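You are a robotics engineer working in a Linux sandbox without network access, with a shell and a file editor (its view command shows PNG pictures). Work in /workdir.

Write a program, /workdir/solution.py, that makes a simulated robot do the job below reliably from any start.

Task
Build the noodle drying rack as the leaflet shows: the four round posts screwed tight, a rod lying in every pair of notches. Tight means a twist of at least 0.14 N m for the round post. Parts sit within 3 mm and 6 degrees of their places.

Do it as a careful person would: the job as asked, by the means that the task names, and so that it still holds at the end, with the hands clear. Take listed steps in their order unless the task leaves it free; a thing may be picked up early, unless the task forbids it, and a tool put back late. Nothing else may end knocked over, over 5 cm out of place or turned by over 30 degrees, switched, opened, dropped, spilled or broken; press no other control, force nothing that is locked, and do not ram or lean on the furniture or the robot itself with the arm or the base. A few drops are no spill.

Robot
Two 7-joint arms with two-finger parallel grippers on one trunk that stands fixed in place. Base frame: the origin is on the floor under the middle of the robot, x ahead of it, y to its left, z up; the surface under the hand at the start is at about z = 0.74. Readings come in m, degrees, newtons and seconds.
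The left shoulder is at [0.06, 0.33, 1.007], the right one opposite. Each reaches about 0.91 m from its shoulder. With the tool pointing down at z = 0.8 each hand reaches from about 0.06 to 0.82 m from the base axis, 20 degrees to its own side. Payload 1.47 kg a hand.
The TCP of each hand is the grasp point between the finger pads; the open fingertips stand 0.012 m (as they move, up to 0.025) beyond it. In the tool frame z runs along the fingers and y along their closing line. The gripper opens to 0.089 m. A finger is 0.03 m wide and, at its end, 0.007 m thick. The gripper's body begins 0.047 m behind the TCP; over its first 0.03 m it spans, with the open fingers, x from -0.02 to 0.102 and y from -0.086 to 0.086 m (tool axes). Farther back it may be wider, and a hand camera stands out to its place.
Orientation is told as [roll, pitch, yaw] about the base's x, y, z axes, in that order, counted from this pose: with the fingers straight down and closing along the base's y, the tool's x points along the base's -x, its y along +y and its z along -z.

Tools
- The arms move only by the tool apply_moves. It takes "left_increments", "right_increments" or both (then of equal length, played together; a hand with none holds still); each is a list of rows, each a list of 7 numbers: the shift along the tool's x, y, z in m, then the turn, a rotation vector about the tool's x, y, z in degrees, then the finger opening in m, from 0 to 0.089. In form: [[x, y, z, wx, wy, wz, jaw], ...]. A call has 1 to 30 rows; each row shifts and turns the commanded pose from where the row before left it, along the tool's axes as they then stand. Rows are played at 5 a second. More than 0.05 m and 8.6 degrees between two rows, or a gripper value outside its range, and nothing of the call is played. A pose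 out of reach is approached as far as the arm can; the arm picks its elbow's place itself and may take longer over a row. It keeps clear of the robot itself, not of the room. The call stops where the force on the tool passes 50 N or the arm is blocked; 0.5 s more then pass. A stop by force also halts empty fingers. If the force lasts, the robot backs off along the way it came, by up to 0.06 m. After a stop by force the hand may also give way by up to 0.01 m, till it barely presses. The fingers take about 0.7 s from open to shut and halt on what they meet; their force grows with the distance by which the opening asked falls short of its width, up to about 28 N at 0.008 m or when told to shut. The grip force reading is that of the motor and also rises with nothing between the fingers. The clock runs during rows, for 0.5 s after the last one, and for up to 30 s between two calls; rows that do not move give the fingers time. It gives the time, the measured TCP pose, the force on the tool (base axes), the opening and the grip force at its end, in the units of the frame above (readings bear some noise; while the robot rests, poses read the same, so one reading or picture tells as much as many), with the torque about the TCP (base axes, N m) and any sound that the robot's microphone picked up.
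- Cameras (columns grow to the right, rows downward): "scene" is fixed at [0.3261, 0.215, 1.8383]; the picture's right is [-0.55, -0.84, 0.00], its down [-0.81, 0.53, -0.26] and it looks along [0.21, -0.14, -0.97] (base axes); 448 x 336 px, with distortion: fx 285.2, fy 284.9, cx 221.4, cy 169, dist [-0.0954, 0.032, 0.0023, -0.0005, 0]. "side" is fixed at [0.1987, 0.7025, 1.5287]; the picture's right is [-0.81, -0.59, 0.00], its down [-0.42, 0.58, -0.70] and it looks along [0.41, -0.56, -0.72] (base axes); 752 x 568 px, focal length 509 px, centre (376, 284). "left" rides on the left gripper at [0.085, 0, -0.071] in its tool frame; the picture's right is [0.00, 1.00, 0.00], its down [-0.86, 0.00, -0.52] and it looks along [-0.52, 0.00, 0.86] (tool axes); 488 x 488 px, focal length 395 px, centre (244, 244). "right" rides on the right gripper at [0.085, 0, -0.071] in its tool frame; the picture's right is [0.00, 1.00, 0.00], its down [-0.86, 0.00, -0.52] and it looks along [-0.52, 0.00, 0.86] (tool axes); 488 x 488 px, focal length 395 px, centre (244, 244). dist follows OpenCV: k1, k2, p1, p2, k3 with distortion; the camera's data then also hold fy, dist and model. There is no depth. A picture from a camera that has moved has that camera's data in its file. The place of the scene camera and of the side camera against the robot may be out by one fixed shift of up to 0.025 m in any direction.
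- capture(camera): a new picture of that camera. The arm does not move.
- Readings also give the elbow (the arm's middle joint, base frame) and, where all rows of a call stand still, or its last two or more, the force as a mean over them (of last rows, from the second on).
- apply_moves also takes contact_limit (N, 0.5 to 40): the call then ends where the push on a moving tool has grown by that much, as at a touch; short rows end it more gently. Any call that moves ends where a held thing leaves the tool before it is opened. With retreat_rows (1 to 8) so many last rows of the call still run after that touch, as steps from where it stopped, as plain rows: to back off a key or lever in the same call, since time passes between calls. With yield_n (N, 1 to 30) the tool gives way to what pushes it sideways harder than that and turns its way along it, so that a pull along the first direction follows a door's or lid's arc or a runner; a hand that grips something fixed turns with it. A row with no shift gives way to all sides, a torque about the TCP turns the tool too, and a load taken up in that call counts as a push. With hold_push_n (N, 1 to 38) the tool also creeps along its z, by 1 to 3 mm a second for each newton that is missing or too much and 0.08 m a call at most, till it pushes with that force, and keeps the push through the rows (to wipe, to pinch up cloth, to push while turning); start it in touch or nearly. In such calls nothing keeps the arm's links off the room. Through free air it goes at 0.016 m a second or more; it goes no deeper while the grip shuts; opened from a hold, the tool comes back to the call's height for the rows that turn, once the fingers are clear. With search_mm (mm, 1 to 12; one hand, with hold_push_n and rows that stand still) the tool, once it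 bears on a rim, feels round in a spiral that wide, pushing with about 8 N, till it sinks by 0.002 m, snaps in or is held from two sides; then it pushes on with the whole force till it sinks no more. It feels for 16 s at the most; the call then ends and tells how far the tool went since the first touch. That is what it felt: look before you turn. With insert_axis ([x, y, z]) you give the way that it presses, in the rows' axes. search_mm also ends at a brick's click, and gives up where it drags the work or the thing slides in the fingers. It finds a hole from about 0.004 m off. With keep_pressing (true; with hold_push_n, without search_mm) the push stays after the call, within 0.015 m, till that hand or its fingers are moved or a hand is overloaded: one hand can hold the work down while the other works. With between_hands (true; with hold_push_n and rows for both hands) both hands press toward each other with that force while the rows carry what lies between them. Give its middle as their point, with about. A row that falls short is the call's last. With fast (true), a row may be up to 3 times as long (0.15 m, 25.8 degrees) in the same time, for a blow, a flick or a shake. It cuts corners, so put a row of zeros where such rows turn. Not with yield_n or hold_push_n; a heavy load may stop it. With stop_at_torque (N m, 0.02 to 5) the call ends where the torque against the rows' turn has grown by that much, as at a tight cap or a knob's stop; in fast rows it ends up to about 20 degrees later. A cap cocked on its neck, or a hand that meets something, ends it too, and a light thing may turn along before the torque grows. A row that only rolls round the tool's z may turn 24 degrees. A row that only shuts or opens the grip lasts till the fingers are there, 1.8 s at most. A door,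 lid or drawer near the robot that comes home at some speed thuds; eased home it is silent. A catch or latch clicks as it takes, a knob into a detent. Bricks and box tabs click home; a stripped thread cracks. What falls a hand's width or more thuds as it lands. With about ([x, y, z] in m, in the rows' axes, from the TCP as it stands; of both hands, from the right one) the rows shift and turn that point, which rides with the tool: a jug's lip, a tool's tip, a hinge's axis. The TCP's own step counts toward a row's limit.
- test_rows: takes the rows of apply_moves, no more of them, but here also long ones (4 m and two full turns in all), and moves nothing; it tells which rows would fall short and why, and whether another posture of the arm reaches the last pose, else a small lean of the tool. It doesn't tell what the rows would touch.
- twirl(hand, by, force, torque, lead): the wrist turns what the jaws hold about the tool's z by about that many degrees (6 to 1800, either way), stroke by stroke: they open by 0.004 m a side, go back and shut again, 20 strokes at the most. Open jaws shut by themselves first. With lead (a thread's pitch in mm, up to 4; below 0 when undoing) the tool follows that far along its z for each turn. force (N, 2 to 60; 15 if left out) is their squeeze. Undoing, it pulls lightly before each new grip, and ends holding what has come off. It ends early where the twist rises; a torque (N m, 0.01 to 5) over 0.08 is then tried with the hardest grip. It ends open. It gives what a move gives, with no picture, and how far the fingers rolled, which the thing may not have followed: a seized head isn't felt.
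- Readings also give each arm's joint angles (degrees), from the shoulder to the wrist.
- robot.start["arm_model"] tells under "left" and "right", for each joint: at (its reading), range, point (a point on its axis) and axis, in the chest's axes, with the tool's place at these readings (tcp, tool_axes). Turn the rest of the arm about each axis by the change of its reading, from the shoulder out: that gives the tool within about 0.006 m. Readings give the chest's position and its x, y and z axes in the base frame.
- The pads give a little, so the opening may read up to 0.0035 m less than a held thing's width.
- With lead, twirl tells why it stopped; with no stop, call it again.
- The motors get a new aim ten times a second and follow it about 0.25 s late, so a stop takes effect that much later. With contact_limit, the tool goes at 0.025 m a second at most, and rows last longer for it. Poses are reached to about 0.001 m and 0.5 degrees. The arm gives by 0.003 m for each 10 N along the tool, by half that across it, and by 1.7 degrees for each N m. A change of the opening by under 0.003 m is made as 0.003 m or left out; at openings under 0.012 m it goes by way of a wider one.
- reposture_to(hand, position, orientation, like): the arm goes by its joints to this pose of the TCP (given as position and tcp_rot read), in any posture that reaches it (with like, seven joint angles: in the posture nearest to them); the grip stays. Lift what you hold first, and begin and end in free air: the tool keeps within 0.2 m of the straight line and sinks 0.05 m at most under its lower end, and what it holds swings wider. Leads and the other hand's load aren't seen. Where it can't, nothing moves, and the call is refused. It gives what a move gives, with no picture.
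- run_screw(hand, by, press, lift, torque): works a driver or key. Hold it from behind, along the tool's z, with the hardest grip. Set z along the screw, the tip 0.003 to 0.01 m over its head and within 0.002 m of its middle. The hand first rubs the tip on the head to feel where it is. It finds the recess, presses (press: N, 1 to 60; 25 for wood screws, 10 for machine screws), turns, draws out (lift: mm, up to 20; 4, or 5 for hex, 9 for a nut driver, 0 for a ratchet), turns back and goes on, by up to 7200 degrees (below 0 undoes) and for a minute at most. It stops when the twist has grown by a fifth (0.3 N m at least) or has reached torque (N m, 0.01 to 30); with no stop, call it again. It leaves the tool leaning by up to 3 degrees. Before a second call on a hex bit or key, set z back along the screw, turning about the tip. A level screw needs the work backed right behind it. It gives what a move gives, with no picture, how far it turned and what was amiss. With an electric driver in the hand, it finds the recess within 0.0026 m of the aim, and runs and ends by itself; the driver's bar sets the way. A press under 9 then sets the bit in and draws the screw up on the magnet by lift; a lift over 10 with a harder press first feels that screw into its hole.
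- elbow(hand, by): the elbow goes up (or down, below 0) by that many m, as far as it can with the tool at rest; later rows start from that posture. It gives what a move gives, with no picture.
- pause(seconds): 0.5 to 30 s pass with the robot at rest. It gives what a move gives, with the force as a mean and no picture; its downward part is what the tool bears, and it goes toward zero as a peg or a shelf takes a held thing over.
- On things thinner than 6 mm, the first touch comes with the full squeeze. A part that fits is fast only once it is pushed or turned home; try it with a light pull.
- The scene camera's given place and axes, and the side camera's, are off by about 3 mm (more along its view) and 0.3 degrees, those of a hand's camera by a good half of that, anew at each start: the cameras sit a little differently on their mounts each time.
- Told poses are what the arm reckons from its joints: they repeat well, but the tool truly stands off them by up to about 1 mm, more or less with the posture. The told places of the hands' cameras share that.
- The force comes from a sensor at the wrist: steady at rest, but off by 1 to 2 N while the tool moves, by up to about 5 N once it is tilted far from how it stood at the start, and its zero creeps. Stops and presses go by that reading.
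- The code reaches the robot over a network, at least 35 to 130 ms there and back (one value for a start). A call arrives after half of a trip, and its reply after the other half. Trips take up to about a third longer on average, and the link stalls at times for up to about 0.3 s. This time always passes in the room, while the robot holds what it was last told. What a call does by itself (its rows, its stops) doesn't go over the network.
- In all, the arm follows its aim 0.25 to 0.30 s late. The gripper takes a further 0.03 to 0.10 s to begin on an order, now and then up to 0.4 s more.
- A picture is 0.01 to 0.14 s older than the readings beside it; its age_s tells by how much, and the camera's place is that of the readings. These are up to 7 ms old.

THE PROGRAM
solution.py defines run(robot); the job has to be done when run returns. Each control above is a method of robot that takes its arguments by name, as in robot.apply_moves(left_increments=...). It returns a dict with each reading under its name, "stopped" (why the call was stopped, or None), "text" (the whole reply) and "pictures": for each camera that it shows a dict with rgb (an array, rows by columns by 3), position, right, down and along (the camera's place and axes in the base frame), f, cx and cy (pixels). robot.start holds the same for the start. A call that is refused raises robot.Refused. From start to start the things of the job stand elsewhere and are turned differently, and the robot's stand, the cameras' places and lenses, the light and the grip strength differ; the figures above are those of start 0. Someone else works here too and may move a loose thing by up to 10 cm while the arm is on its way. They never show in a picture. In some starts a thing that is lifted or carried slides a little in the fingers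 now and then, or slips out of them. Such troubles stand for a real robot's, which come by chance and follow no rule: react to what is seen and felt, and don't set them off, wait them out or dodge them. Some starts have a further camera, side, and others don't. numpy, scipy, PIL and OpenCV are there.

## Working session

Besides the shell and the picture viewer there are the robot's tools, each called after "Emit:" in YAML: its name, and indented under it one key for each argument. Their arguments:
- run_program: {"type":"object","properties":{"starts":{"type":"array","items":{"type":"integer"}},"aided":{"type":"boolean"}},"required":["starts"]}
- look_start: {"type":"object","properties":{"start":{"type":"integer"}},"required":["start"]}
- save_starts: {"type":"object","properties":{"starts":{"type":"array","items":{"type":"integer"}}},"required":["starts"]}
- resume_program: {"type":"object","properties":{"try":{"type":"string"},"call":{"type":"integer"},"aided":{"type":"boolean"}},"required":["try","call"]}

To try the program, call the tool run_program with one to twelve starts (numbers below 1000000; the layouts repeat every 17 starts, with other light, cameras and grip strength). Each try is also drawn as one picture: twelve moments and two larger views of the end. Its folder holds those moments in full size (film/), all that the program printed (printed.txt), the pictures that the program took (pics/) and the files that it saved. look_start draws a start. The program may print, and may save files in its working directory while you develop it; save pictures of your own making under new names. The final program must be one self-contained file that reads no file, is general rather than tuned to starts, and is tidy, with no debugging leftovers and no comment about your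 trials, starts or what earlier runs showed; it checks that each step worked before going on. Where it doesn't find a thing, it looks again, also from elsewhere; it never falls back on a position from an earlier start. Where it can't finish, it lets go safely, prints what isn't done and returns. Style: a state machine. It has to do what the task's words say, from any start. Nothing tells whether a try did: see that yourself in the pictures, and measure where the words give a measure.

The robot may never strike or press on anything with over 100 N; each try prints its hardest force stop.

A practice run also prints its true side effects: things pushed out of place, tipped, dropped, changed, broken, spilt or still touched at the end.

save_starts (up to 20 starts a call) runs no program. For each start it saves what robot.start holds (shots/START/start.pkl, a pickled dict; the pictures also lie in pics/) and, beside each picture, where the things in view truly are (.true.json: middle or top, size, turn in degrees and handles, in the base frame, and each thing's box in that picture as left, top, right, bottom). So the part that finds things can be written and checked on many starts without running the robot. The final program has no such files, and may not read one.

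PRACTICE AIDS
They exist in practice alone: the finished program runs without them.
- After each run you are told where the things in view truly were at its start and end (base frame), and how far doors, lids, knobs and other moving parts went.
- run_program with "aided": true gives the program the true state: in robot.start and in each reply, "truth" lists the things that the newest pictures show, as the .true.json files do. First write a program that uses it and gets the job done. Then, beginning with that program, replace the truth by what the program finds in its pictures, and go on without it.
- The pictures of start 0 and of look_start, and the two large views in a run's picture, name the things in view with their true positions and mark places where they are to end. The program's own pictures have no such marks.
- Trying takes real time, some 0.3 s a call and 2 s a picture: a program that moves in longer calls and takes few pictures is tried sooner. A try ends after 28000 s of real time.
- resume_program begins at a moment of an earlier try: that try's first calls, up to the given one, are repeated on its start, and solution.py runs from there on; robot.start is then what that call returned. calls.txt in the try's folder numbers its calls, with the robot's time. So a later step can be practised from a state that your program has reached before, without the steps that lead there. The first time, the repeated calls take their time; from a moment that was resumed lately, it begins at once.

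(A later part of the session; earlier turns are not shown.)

```bash
cd /workdir; cat src/c_vision.py; cat src/c2_search.py
```

```text
# ---------------------------------------------------------------- measuring in pictures

FAINT_EDGE = 0.03       # change of brightness per pixel, as a share of the brightness
GLARE = 245
FIELD_STEP = 1 / 3      # edge fields are kept as whole numbers of this size
TABLE_TONE = np.array([1.255, 1.0, 0.715])
Fit = namedtuple("Fit", "motion score seen mount")


def edge_field(image):
    """Colour gradients as a doubled-angle vector field, so that an edge's sign does not matter."""
    gx, gy = (np.atleast_3d(cv2.Sobel(image, cv2.CV_32F, *order, scale=0.125)) for order in ((1, 0), (0, 1)))
    return np.dstack([(gx * gx - gy * gy).mean(2), (2 * gx * gy).mean(2)])


def material(colour):
    """Which colours are those of plain wood, and which those of the red-brown rails."""
    red, green, blue = np.moveaxis(colour + 1.0, -1, 0)
    warmth, redness = (red - blue) / (red + blue), (red - green) / (red + green)
    warm = (warmth > 0.12) & (redness > 0.24 * warmth)
    return warm & (redness <= 0.56 * warmth), warm & (redness > 0.56 * warmth)


def white_balance(pictures):
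    """Gains that give the table top, the commonest warm colour, its usual tone."""
    colours = np.concatenate([picture["rgb"][:280:4, ::4].reshape(-1, 3) for picture in pictures]) + 1.0
    colours = colours[colours.max(1) < GLARE]
    ratios = colours / colours[:, 1:2]
    warmth = ratios[:, 0] / ratios[:, 2]
    return TABLE_TONE / np.median(ratios[warmth > np.median(warmth) * 0.9], 0)


def true_colour(rgb, balance):
    """The balanced picture; where its red has burnt out, that is restored as for wood."""
    colour = (rgb * balance).astype(np.float32)
    red, green, blue = np.moveaxis(colour, -1, 0)
    as_wood = green * np.minimum((green / (blue + 1.0)) ** 0.55, 1.3)
    colour[..., 0] = np.where(rgb[..., 0] > GLARE, np.maximum(red, as_wood), red)
    return colour


def saturated(squared_contrast, faint=FAINT_EDGE):
    squared_contrast = np.maximum(squared_contrast, 0.0)
    return squared_contrast / (squared_contrast + faint ** 2)


def sampled(image, pixels):
    pixels = pixels.astype(np.float32)
    return cv2.remap(image, pixels[..., 0], pixels[..., 1], cv2.INTER_LINEAR, borderMode=cv2.BORDER_REPLICATE)


class View:
    """A hand camera's picture, with its place and with what the hand itself hides."""

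    def __init__(self, picture, in_hand, camera, mount, balance):
        axes = np.column_stack([picture["right"], picture["down"], picture["along"]])
        self.pose = pose(picture["position"], Rotation.from_matrix(axes).as_matrix()) @ mount
        self.focal, self.centre = picture["f"], np.array([picture["cx"], picture["cy"]]) - 0.5
        self.colour = true_colour(picture["rgb"], balance)
        self.in_hand, self.camera = in_hand, camera
        self.light = cv2.GaussianBlur(self.colour.mean(2), (0, 0), 3) + 20
        fine = cv2.GaussianBlur(cv2.resize(self.colour, None, fx=2, fy=2, interpolation=cv2.INTER_CUBIC), (0, 0), 1.3)
        # wood may be as bright as a tray, so edges of hue count as well
        warmth = (fine[..., 0] - fine[..., 2]) / (fine[..., 0] + fine[..., 2] + 40)
        field = edge_field(fine) + edge_field(warmth) * cv2.resize(2 * self.light, None, fx=2, fy=2)[..., None] ** 2
        self.field = np.rint(np.clip(4 * field / FIELD_STEP, -32767, 32767)).astype(np.int16)

    def project(self, points):
        local = carried(inverse(self.pose), points)
        return self.centre + self.focal * local[..., :2] / np.maximum(local[..., 2:], 1e-3)

    def covers(self, pixels, border=4):
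        return np.all((pixels > border) & (pixels < np.array(self.light.shape[::-1]) - 1 - border), -1)

    def unhidden(self, points, parts, margin):
        free = np.ones(len(points), bool)
        for part in parts:
            frame = inverse(part.pose)
            free[free] = ~part.shape.hides(carried(frame, self.pose[:3, 3]), carried(frame, points[free]), margin)
        return free

    def silhouette(self, parts):
        """A mask of the pixels that show `parts`, with their rims."""
        mask = np.zeros(self.light.shape, np.uint8)
        for part in parts:
            balls = part.balls()
            depths = carried(inverse(self.pose), balls[:, :3])[:, 2]
            for pixel, radius, depth in zip(self.project(balls[:, :3]), balls[:, 3], depths):
                if depth > 0.05:
                    size = int(self.focal * (radius + 0.002) / depth + 1.5)
                    cv2.circle(mask, np.rint(pixel).astype(int).tolist(), size, 1, -1)
        return mask

    def outline(self, parts, others):
        """Visible edge points of `parts` in the room, and the edges' normals in the picture."""
        points, directions = [], []
        for part in parts:
            local, along = part.shape.outline(carried(inverse(part.pose), self.pose[:3, 3]))
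            points.append(carried(part.pose, local))
            directions.append(along @ part.pose[:3, :3].T)
        points, directions = np.concatenate(points), np.concatenate(directions)
        run = self.project(points + 1e-3 * directions) - self.project(points)
        keep = self.covers(self.project(points)) & (length(run) > 0.15)
        keep[keep] = self.unhidden(points[keep], parts, -0.0003)
        keep[keep] = self.unhidden(points[keep], self.in_hand, 0.002)
        keep[keep] = self.unhidden(points[keep], others, 0.0002)
        return points[keep], unit(run[keep]) @ np.array([[0.0, 1.0], [-1.0, 0.0]])

    def contrast(self, pixels, normals, offsets):
        """Squared contrast of edges along `normals`, at `offsets` pixels from `pixels`."""
        field = FIELD_STEP * sampled(self.field, 2 * (pixels[:, None] + offsets[:, None] * normals[:, None]) + 0.5)
        nx, ny = normals.T[..., None]
        across = field[..., 0] * (nx * nx - ny * ny) + field[..., 1] * 2 * nx * ny
        return across / sampled(self.light, pixels[:, None]) ** 2


def small_motion(values, frame):
    """A shift (m) and a turn (degrees) along the axes of `frame` and about its origin."""
    axes, origin = frame[:3, :3], frame[:3, 3]
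    spin = turn(axes @ values[3:6])
    return pose(origin - spin @ origin + axes @ values[:3], spin)


def edge_peaks(contrast, offsets):
    """Strength and exact offset of the local maxima along each row of `contrast`."""
    level = np.sqrt(np.maximum(contrast, 0.0))
    before, after = np.roll(level, 1, 1), np.roll(level, -1, 1)
    is_peak = (level > before) & (level >= after)
    is_peak[:, [0, -1]] = False
    shift = 0.5 * (after - before) / np.maximum(2 * level - before - after, 1e-9)
    return saturated(contrast) * is_peak, offsets + np.clip(shift, -0.5, 0.5) * (offsets[1] - offsets[0])


def best_guess(strength, offsets, slopes):
    """Of many trial motions, in units of the spread, the one that lays the outline on most edges."""
    random = np.random.default_rng(0)
    best = np.zeros(slopes.shape[1])
    rows = np.arange(len(slopes))[::1 + len(slopes) // 300]
    for scale, blur in ((1.0, 1.6), (0.35, 1.0)):
        width = blur / (offsets[1] - offsets[0])
        reach = np.arange(-int(3 * width), int(3 * width) + 1)
        near = np.max([np.roll(strength[rows], k, 1) * np.exp(-0.5 * (k / width) ** 2) for k in reach], 0)
        trials = best + scale * np.vstack([0 * best, random.normal(size=(3000, len(best)))])
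        columns = np.rint((trials @ slopes[rows].T - offsets[0]) / (offsets[1] - offsets[0])).astype(int)
        merit = near[np.arange(len(rows)), np.clip(columns, 0, len(offsets) - 1)].mean(1)
        best = trials[np.argmax(merit - 0.004 * np.sum(trials ** 2, 1))]
    return best


def fit(parts, views, others, frame, spread, within=np.inf, mount_spread=None):
    """The rigid motion of `parts` that best lays their outlines on the edges in `views`.

    `spread` gives the expected shifts and turns along the axes of `frame`; only edges `within` that distance
    of its origin count.  With `mount_spread` the camera's place on the hand is fitted as well.
    """
    spread = np.concatenate([spread, np.zeros(6) if mount_spread is None else mount_spread])
    free = np.flatnonzero(spread)
    state = np.zeros(len(free))

    def motions(values):
        full = np.zeros(12)
        full[free] = values * spread[free]
        return small_motion(full[:6], frame), small_motion(full[6:], np.eye(4))

    def pixels_at(values, view, points):
        motion, mount = motions(values)
        return view.project(carried(view.pose @ inverse(view.pose @ mount) @ motion, points))

    score, seen = 0.0, 0
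    for searching in (True, False, False):
        motion = motions(state)[0]
        moved = [Part(part.shape, motion @ part.pose) for part in parts]
        samples = []
        for view in views:
            points, normals = view.outline(moved, others)
            points = carried(inverse(motion), points)
            close = length(points - frame[:3, 3]) < within
            if close.sum() >= 8:
                points, normals = points[close], normals[close]
                pixels = pixels_at(state, view, points)
                slopes = [np.sum((pixels_at(state + 0.01 * step, view, points) - pixels) * normals, 1) / 0.01
                          for step in np.eye(len(free))]
                samples.append((view, pixels, normals, np.column_stack(slopes)))
        if not samples:
            return Fit(np.eye(4), 0.0, 0, np.eye(4))
        slopes = np.concatenate([sample[3] for sample in samples])
        span = np.clip(np.ceil(2.5 * length(slopes).max()), 6, 60) if searching else 6
        offsets = np.arange(-span, span + 0.1, 0.5)
        strength, place = edge_peaks(np.concatenate([view.contrast(pixels, normals, offsets)
                                                     for view, pixels, normals, _ in samples]), offsets)
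        change = best_guess(strength, offsets, slopes) if searching else np.zeros(len(free))
        rows = np.arange(len(slopes))
        for tolerance in (2.0, 1.5, 1.2, 1.0, 0.8, 0.8):
            support = strength * np.exp(-0.5 * ((place - (slopes @ change)[:, None]) / tolerance) ** 2)
            choice = support.argmax(1)
            weight = support[rows, choice]
            weighted = slopes.T * weight / 1.5 ** 2
            change = np.linalg.solve(weighted @ slopes + np.eye(len(free)), weighted @ place[rows, choice] - state)
        state, score, seen = state + change, weight.mean(), len(rows)
    motion, mount = motions(state)
    return Fit(motion, score, seen, mount)


# ---------------------------------------------------------------- searching the table

CELL = 0.002
FEATURES = ("upright", "wood", "red wood")
EDGE_HEADINGS = range(0, 180, 15)
LYING = np.array([[0.0, 0.0, 1.0], [0.0, -1.0, 0.0], [1.0, 0.0, 0.0]])     # z along the table, x up

# How a part can rest: its axes, the height of its origin over what carries it, and the headings to try.
Rest = namedtuple("Rest", "rotation height headings")
STANDING = {SQUARE_POST: Rest(np.eye(3), TENON, range(0, 90, 10)), ROUND_POST: Rest(np.eye(3), 0.0, [0])}
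RESTS = {BASE: [Rest(np.eye(3), BASE_TOP - TABLE, np.arange(0, 180, 1.5))],
         SQUARE_POST: [STANDING[SQUARE_POST], Rest(LYING, 0.011, range(0, 360, 4))],
         ROUND_POST: [STANDING[ROUND_POST], Rest(LYING, 0.011, range(0, 360, 4))],
         RAIL: [Rest(LYING, 0.0, range(0, 180, 3)), Rest(LYING @ turn(Z, 90), 0.011, range(0, 360, 3)),
                Rest(LYING @ turn(Z, 180), 0.025, range(0, 180, 3))],
         ROD: [Rest(LYING, 0.012, np.arange(0, 180, 1.5))]}


def leaning_rests(shape):
    """The ways in which a part can lie with one end propped up on something."""
    span = np.ptp(shape.balls[:, 2])
    lifts = np.arange(0.018, (0.8 if shape is ROD else 0.6) * span, 0.018)
    for rest, lift in itertools.product(RESTS[shape], [*lifts, *-lifts] if shape in STANDING else lifts):
        if rest is not STANDING.get(shape):
            rotation = turn(Y, np.degrees(np.arcsin(lift / span))) @ rest.rotation
            yield Rest(rotation, -np.min(shape.edges[:, 0] @ rotation[2]), np.arange(0, 360, rest.headings[1]))


def spread_out(items, count):
    return items[np.linspace(0, len(items) - 1, count).astype(int)]


def mean_at(maps, offsets):
    """For every cell, the mean of the maps' values (bytes) at their offsets from that cell, from 0 to 1."""
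    total = np.zeros(maps[0].shape, np.uint16)
    rows, columns = total.shape
    for values, (i, j) in zip(maps, np.rint(offsets[:, :2] / CELL).astype(int)):
        source = values[max(i, 0):rows + min(i, 0), max(j, 0):columns + min(j, 0)]
        total[max(-i, 0):rows - max(i, 0), max(-j, 0):columns - max(j, 0)] += source
    return total / np.float32(255 * len(maps))


class Survey:
    """Several views laid onto level planes, to look for resting parts where none of the `known` ones is."""

    grid = np.dstack(np.meshgrid(np.arange(0.24, 0.96, CELL), np.arange(-0.76, 0.76, CELL), indexing="ij"))

    def __init__(self, views, known=()):
        self.views = views
        self.unexplained = [1 - view.silhouette(known) for view in views]
        self.levels = {}

    def layers(self, height):
        """For each view: the cells it spans, its colours there and where they count."""
        points = np.dstack([self.grid, np.full(self.grid.shape[:2], height)])
        for view, unexplained in zip(self.views, self.unexplained):
            coarse = points[::4, ::4]
            valid = view.covers(view.project(coarse), 6)
            valid[valid] = view.unhidden(coarse[valid], view.in_hand, 0.003)
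            if valid.sum() > 20:
                cells = tuple(slice(4 * index.min(), 4 * index.max() + 1) for index in np.nonzero(valid))
                pixels = view.project(points[cells])
                valid = np.kron(valid, np.ones((4, 4), np.uint8))[cells]
                valid = cv2.erode(valid, np.ones((3, 3))) * view.covers(pixels) * sampled(unexplained, pixels)
                yield view, cells, sampled(cv2.GaussianBlur(view.colour, (0, 0), 0.8), pixels), valid

    def colours(self, height):
        total, count = np.zeros((*self.grid.shape[:2], 3)), np.zeros(self.grid.shape[:2])
        for _, cells, colour, valid in self.layers(height):
            total[cells] += colour * valid[..., None]
            count[cells] += valid
        return total / np.maximum(count, 1)[..., None]

    def evidence(self, level):
        """Maps of how well the views agree, at a height (cm), on each of the FEATURES and EDGE_HEADINGS."""
        if level not in self.levels:
            total, count = np.zeros((*self.grid.shape[:2], 5), np.float32), np.zeros(self.grid.shape[:2], np.float32)
            for view, cells, colour, valid in self.layers(level / 100):
                field = edge_field(colour) / (cv2.GaussianBlur(colour.mean(2), (0, 0), 2)[..., None] + 20) ** 2
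                field = unit(field) * saturated(length(field), 1.5 * FAINT_EDGE)[..., None]
                away = 2 * np.radians(heading(self.grid[cells] - view.pose[:2, 3]))
                upright = field[..., 0] * np.cos(away) - field[..., 1] * np.sin(away)
                total[cells] += np.dstack([upright, *material(colour), field]) * valid[..., None]
                count[cells] += valid
            total /= count[..., None] + 0.3
            maps = {feature: total[..., k] for k, feature in enumerate(FEATURES)}
            maps.update({angle: total[..., 3:] @ toward(-2 * angle)[:2].astype(np.float32) for angle in EDGE_HEADINGS})
            maps = {kind: cv2.GaussianBlur(np.maximum(values, 0.0), (0, 0), 0.7) for kind, values in maps.items()}
            self.levels[level] = {kind: cv2.convertScaleAbs(values, alpha=255) for kind, values in maps.items()}
        return self.levels[level]

    def support(self, points, kinds, height):
        """For a part's origin over every cell, the mean evidence at its `points`."""
        maps = [self.evidence(round(100 * (height + point[2])))[kind] for point, kind in zip(points, kinds)]
        return mean_at(maps, points)

    def candidates(self, shape, rest, floor, count, area=True):
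        """The likeliest poses of `shape` resting in this way on something at height `floor`, in the cells of `area`."""
        above = rest.rotation.T @ (3.0 * Z + 0.001 * X)
        points, directions = shape.outline(above)
        keep = ~shape.hides(above, points, -0.0003) & (np.abs(directions @ rest.rotation[2]) < 0.8)
        points, directions = points[keep] @ rest.rotation.T, directions[keep] @ rest.rotation.T
        groups = [np.flatnonzero((np.abs(directions[:, 0]) > 0.7) == lengthwise) for lengthwise in (True, False)]
        chosen = np.concatenate([spread_out(group, size) for group, size in zip(groups, (40, 24))])
        corners = np.array(list(itertools.product((-0.011, 0.011), (-0.011, 0.011), np.arange(0.01, POST, 0.02))))
        inside = spread_out(shape.balls[shape.balls[:, 3] > 0.005, :3], 9) @ rest.rotation.T
        height = floor + rest.height
        best, best_heading = np.zeros((2, *self.grid.shape[:2]), np.float32)
        for angle in rest.headings:
            headings = 15 * (np.rint((heading(directions[chosen]) + angle) / 15).astype(int) % 12)
            total = self.support(points[chosen] @ turn(Z, angle).T, headings, height)
            if rest is STANDING[SQUARE_POST]:
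                total = 0.35 * total + self.support(corners @ turn(Z, angle).T, itertools.repeat("upright"), height)
            total *= self.support(inside @ turn(Z, angle).T, itertools.repeat(FEATURES[1 + (shape is RAIL)]), height)
            best_heading[total > best] = angle
            best = np.maximum(best, total)
        peaks = np.argwhere((best == cv2.dilate(best, np.ones((9, 9)))) & (best > 0.08) & area)
        peaks = peaks[np.argsort(-best[tuple(peaks.T)])[:count]]
        return [Part(shape, pose([*self.grid[i, j], height], turn(Z, best_heading[i, j]) @ rest.rotation))
                for i, j in peaks]


def from_one_camera(part, views):
    """The views of the camera that sees more of the part; the two arms never quite agree."""
    groups = [[view for view in views if view.camera == camera] for camera in ("left", "right")]
    return max(groups, key=lambda group: sum(view.covers(view.project(part.balls()[:, :3])).mean() for view in group))


def has_its_colour(part, score, views, others):
    """Whether the part's place shows the part's colour; the better its outline matched, the less of that is asked."""
    right = []
    for view in views:
        balls = part.balls()[part.shape.balls[:, 3] > 0.005]
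        points = balls[:, :3] + balls[:, 3:] * unit(view.pose[:3, 3] - balls[:, :3])
        points = points[view.covers(view.project(points))]
        points = points[view.unhidden(points, view.in_hand + others, 0.002)]
        if len(points):
            right.extend(material(sampled(view.colour, view.project(points)[None])[0])[part.shape is RAIL])
    return np.mean(right or [0]) > np.interp(score, (0.5, 0.65, 0.8), (0.6, 0.25, -0.05))


def lowest(part):
    return np.min(part.balls() @ (0, 0, 1, -1))


def overlap(a, b):
    """How deep two parts reach into each other (below zero: the gap between them)."""
    first, second = a.balls(), b.balls()
    depth = (first[:, 3:] + second[:, 3] - length(first[:, None, :3] - second[:, :3])).max()
    between_teeth = {a.shape, b.shape} == {ROD, RAIL}
    return depth - np.clip(depth, 0.0, 0.009) if between_teeth else depth
```

```bash
cd /workdir; cat src/d_arm.py; cat dev/blind.py; cat dev/r7.py; ls dev/in_*.pkl
```

```text
# ---------------------------------------------------------------- the arms

SHOULDERS = {"left": np.array([0.06, 0.33, 1.007]), "right": np.array([0.06, -0.33, 1.007])}
CAMERA = np.array([0.085, 0.0, -0.071])
JAW_OPEN = 0.089
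MAX_ROWS = 30
TOUCH = 4.0             # newtons
MAX_STRETCH = 0.638
MAX_WRIST_TURN = 125.0
WRIST, FOREARM_RADIUS = 0.247, 0.08        # the wrist lies this far behind the tool point


class Halted(Exception):
    """A move that should have gone through free air did not get there."""


class OutOfReach(Halted):
    """The arm's joints did not let it get there."""


class Arm:
    """One arm with its camera: moves along straight lines and keeps its latest readings."""

    def __init__(self, robot, name):
        self.robot, self.name = robot, name
        self.reading = robot.start
        self.jaw = min(self.read("width"), JAW_OPEN)
        self.side = 1 if name == "left" else -1
        self.shoulder = SHOULDERS[name]
        self.mount, self.balance = np.eye(4), np.ones(3)
        self.load = None        # the part in the fingers, with its pose in the tool frame
        self.aim = self.pose    # the commanded pose, from which the rows count

    def read(self, key):
        return self.reading[f"{self.name}_{key}"]

    @property
    def pose(self):
        attitude = Rotation.from_euler("xyz", self.read("tcp_rot"), degrees=True).as_matrix()
        return pose(self.read("position"), attitude @ FINGERS_DOWN)

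    def twist(self, centre):
        """The torque on the tool about the vertical through `centre`, as the sensor reads it."""
        return self.read("ft_torque")[2] + np.cross(self.pose[:3, 3] - centre, self.read("ft_force"))[2]

    def bearing(self, point):
        return heading(np.asarray(point) - self.shoulder)

    @staticmethod
    def wrist(tool):
        return tool[..., :3, 3] - WRIST * tool[..., :3, 2]

    def stretch(self, tool):
        """Distance from the shoulder to the wrist's joint when the tool stands at `tool`."""
        reach = self.wrist(tool) - self.shoulder
        ahead = np.sum(reach * tool[..., :3, 2], -1)
        return np.hypot(ahead, length(reach - ahead[..., None] * tool[..., :3, 2]) - 0.076)

    def wrist_turn(self, tool):
        """Roughly how far the last joint is from the middle of its range."""
        return wrapped(yaw_of(tool) - self.bearing(self.wrist(tool)) - 180.0)

    def forearm_gap(self, tool, balls):
        """The smallest gap between the forearm, with the elbow on the low side, and any of the balls."""
        wrist = self.wrist(tool)
        back = self.shoulder + 0.6 * (MAX_STRETCH - self.stretch(tool)) * Z - wrist
        share = np.clip((balls[:, :3] - wrist) @ back / (back @ back), 0.0, 1.0)
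        return np.min(length(wrist + share[:, None] * back - balls[:, :3]) - balls[:, 3], initial=1.0) - FOREARM_RADIUS

    def relaxed_joints(self):
        """Roughly the joint angles that give the present pose with the elbow straight up."""
        joints = np.array(self.read("joint angles"))
        joints[::2] = self.side * np.array([-self.bearing(self.wrist(self.pose)), 0.0, 0.0, self.wrist_turn(self.pose)])
        return joints

    @property
    def winding(self):
        """How far the shoulder's joints have drifted from the relaxed posture."""
        return np.abs(self.relaxed_joints() - self.read("joint angles"))[:3].max()

    def unwind(self):
        with contextlib.suppress(self.robot.Refused):
            self.reading = self.robot.reposture_to(hand=self.name, like=self.relaxed_joints().tolist(),
                                                   position=self.read("position"), orientation=self.read("tcp_rot"))
            self.aim = self.pose

    def effort(self, tool):
        """How awkward a tool pose is; infinite where the arm cannot take it."""
        stretch, wrist, lean = self.stretch(tool), np.abs(self.wrist_turn(tool)), length(lean_of(tool))
        cost = (np.maximum(stretch - 0.59, 0.0) / 0.03) ** 2 + (wrist / 90.0) ** 2 + (lean / 22.0) ** 2 + lean / 40.0
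        return np.where((stretch < MAX_STRETCH) & (wrist < MAX_WRIST_TURN) & (lean < 62.0), cost, np.inf)

    def within_reach(self, tool):
        """The pose, drawn toward the shoulder as far as it takes to reach it."""
        for _ in range(60):
            if self.stretch(tool) < MAX_STRETCH:
                break
            tool = shifted(tool, -0.004 * toward(self.bearing(tool[:3, 3])))
        return tool

    def overhead(self, camera):
        """The tool pose that puts the camera at this point, looking nearly straight down."""
        outward = self.bearing(camera) / 2
        rotation = hand_rotation(180.0 + outward, 28.0 * toward(outward))
        return self.within_reach(pose(camera - rotation @ CAMERA, rotation))

    def path(self, goals, step, sweep):
        """Poses from here through `goals`; the hand turns the way its last joint allows."""
        poses, start = [], self.aim
        wound = self.side * self.read("joint angles")[6]
        wound += wrapped(self.wrist_turn(start) - wound)
        for goal in goals:
            yaw, lean, shift = yaw_of(start), lean_of(start), goal[:3, 3] - start[:3, 3]
            spin, swing = wrapped(yaw_of(goal) - yaw), lean_of(goal) - lean
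            if abs(spin) > 10.0 or length(shift) > 0.1:
                spin += 360.0 * round((self.wrist_turn(goal) - wound - spin) / 360.0)
            count = int(np.ceil(max(length(shift) / step, (abs(spin) + length(swing)) / sweep, 1.0)))
            poses += [pose(start[:3, 3] + share * shift, hand_rotation(yaw + share * spin, lean + share * swing))
                      for share in np.arange(1, count + 1) / count]
            start, wound = goal, wound + spin + wrapped(self.wrist_turn(goal) - wound - spin)
        return poses

    def rows(self, poses):
        """Increments through `poses`, rounded as the robot rounds them, and the pose that they lead to."""
        rows, aim = [], self.aim
        for goal in poses:
            change = inverse(aim) @ goal
            shift, spin = np.round(change[:3, 3], 4), np.round(rotation_vector(change[:3, :3]), 1)
            rows.append([*shift.tolist(), *spin.tolist(), round(float(self.jaw), 4)])
            aim = aim @ pose(shift, turn(spin))
        return rows, aim

    def can_follow(self, goals):
        rows, _ = self.rows(self.path(goals, 0.5, 60.0))
        reply = self.robot.test_rows(**{f"{self.name}_increments": rows[:MAX_ROWS]})
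        return f"{self.name} hand would fall short" not in reply

    def play(self, poses, **options):
        """Goes through `poses`, a row each; returns why it was stopped, or None."""
        for batch in np.array_split(poses, int(np.ceil(len(poses) / MAX_ROWS))):
            rows, aim = self.rows(batch)
            self.reading = self.robot.apply_moves(**{f"{self.name}_increments": rows}, **options)
            error = inverse(aim) @ self.pose
            on_course = length(error[:3, 3]) < 0.003
            cut_short = self.reading["stopped"] or f"{self.name} hand out of reach" in self.reading["text"]
            if cut_short or "hold_push_n" in options or not (on_course or options):
                trust = 1.0
            else:       # the readings scatter about the commanded pose, so they only slowly correct it
                trust = on_course * min(0.25 + 2.0 * length((aim - self.aim)[:3, 3]), 0.8)
            self.aim = aim @ pose(trust * error[:3, 3], turn(rotation_vector(error[:3, :3]), trust))
            if self.reading["stopped"]:
                return self.reading["stopped"]
            if cut_short and (self.distance_to(poses[-1]) > 0.004 or length(rotation_vector(error[:3, :3])) > 3.0):
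                raise OutOfReach("the arm fell short")
        return None

    def distance_to(self, tool):
        return length((tool - self.pose)[:3, 3])

    def follow(self, poses):
        """Goes through `poses` in free air."""
        stopped = self.play(poses)
        if not stopped and 0.004 < self.distance_to(poses[-1]) < 0.03:
            stopped = self.play(self.path(poses[-1:], 0.015, 5.0))
        if stopped or self.distance_to(poses[-1]) > 0.008:
            raise Halted(stopped or "the arm lags behind")

    def move(self, *goals, step=0.02):
        self.follow(self.path(goals, step, 7.5))

    def rise(self, by):
        with contextlib.suppress(OutOfReach):
            self.follow([self.within_reach(tool) for tool in self.path([shifted(self.aim, by * Z)], 0.012, 7.5)])

    def feel_through(self, *goals, force=TOUCH, step=0.004):
        """Goes slowly through `goals` or up to the first touch; tells whether it was stopped."""
        return bool(self.play(self.path(goals, step, 2.0), contact_limit=force))

    def set_jaw(self, opening):
        self.jaw = opening
        self.play([self.aim])

    def snapshot(self):
        """A picture, and the things at the hand that stand in its way."""
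        in_hand = [fingers(self.pose, self.read("width"))]
        if self.load:
            in_hand.append(Part(self.load.shape, self.pose @ self.load.pose))
        return self.robot.capture(camera=self.name)["pictures"][self.name], in_hand

    def view(self, snapshot=None):
        return View(*(snapshot or self.snapshot()), self.name, self.mount, self.balance)


# ==== DEV: some lookouts see nothing
_sight_goal = Builder.sight_goal
def sight_goal(self):
    view = _sight_goal(self)
    if self.scene.slots.index(self.slot) % 3 == 0:
        print('BLIND', self.slot); self.sighting = None
    return view
Builder.sight_goal = sight_goal
"""estimators of rod offsets against truth"""
import sys,glob
exec(open('/workdir/dev/slib.py').read())
def case(d,ground):
    sc=Scene(); sc.base=Part(BASE,d['base'].copy()); sc.loose=[Part(SH[n],p) for n,p in d['loose']]; sc.holders=d['holders']
    for s,(p,t) in zip(sc.slots,d['slots']):
        if p: s.part=Part(SH[p[0]],p[1].copy()); s.tight=t
    return sc
def views_of(d): return [View({**p,'rgb':cv2.imdecode(p['rgb'],1)},[fingers(t,w)],c,m,b) for p,t,w,c,m,b in d['views']]
T={}
for line in open('/workdir/dev/truths.txt'):
    n,b,p,r,d=line.split('|'); f=lambda s,k:np.array(s.split(),float).reshape(-1,k)
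    b=f(b,3)[0]; p=f(p,2); r=f(r,3); d=f(d,3); best=None
    for yaw in b[2]+np.linspace(-.5,.5,21):
        a=np.radians(yaw); R=np.array([[np.cos(a),np.sin(a)],[-np.sin(a),np.cos(a)]])
        q=(p-b[:2])@R.T; e=q-np.sign(q)*(125,85); c=np.clip(e.mean(0)*0.7,-.5,.5); s=((e-c)**2).sum()
        if best is None or s<best[0]: best=(s,R,c)
    T[n]=(b[:2]+best[2]@best[1],best[1],r,d)
for f in sorted(glob.glob('/workdir/dev/in_*.pkl')):
    n=f.split('in_')[1][:-4]
    if len(sys.argv)>1 and n not in sys.argv[1:]: continue
    d=load(f)[-1]; V=views_of(d); b,R,rails,rods=T[n]
    sc=case(d,None); sc.refit_rack(V)
    tops=[s for s in sc.slots if s.step==7]
    for s in tops: sc.locate(s.part,V,0.0015,0.7,FAIR_FIT)
    ax=sc.base.pose[:2,:2]
    # truth offsets of upper rods, in room axes
    up=rods[rods[:,2]>900][:,:2].mean(0)-b
    mid=np.mean([s.part.middle for s in tops],0)
    out=[]
    for name,parts in (('all',None),('base',[sc.base]),('base+sq',[sc.base]+[s.part for s in sc.slots[:4]])):
        if parts is None: B=sc.base.pose
        else:
            r=fit(parts,V,sc.others(*parts),pose(sc.base.middle),[0.002,0.002,0.0005,0,0,0.7]); B=r.motion@sc.base.pose
        e=((mid-B[:3,3])[:2]*1000-up)@ax
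        out.append('%s (%5.1f,%5.1f)'%(name,*e))
    print('%-14s'%n,V[0].camera,'yaw %4d'%heading(ax[:,0]),'true (%5.1f,%5.1f)'%tuple(up@ax),*out,'abs base err',np.round(B[:2,3]*1000-b,1),'z %.1f %.1f'%((B[2,3]-BASE_TOP)*1000,mid[2]*1000-994),flush=True)
dev/in_031_start135.pkl
dev/in_031_start136.pkl
dev/in_037_start140.pkl
dev/in_037_start147.pkl
dev/in_037_start148.pkl
dev/in_037_start149.pkl
dev/in_037_start150.pkl
dev/in_037_start151.pkl
dev/in_037_start152.pkl
dev/in_037_start3052.pkl
dev/in_037_start3060.pkl
dev/in_037_start3071.pkl
dev/in_037_start3074.pkl
dev/in_037_start3095.pkl
```

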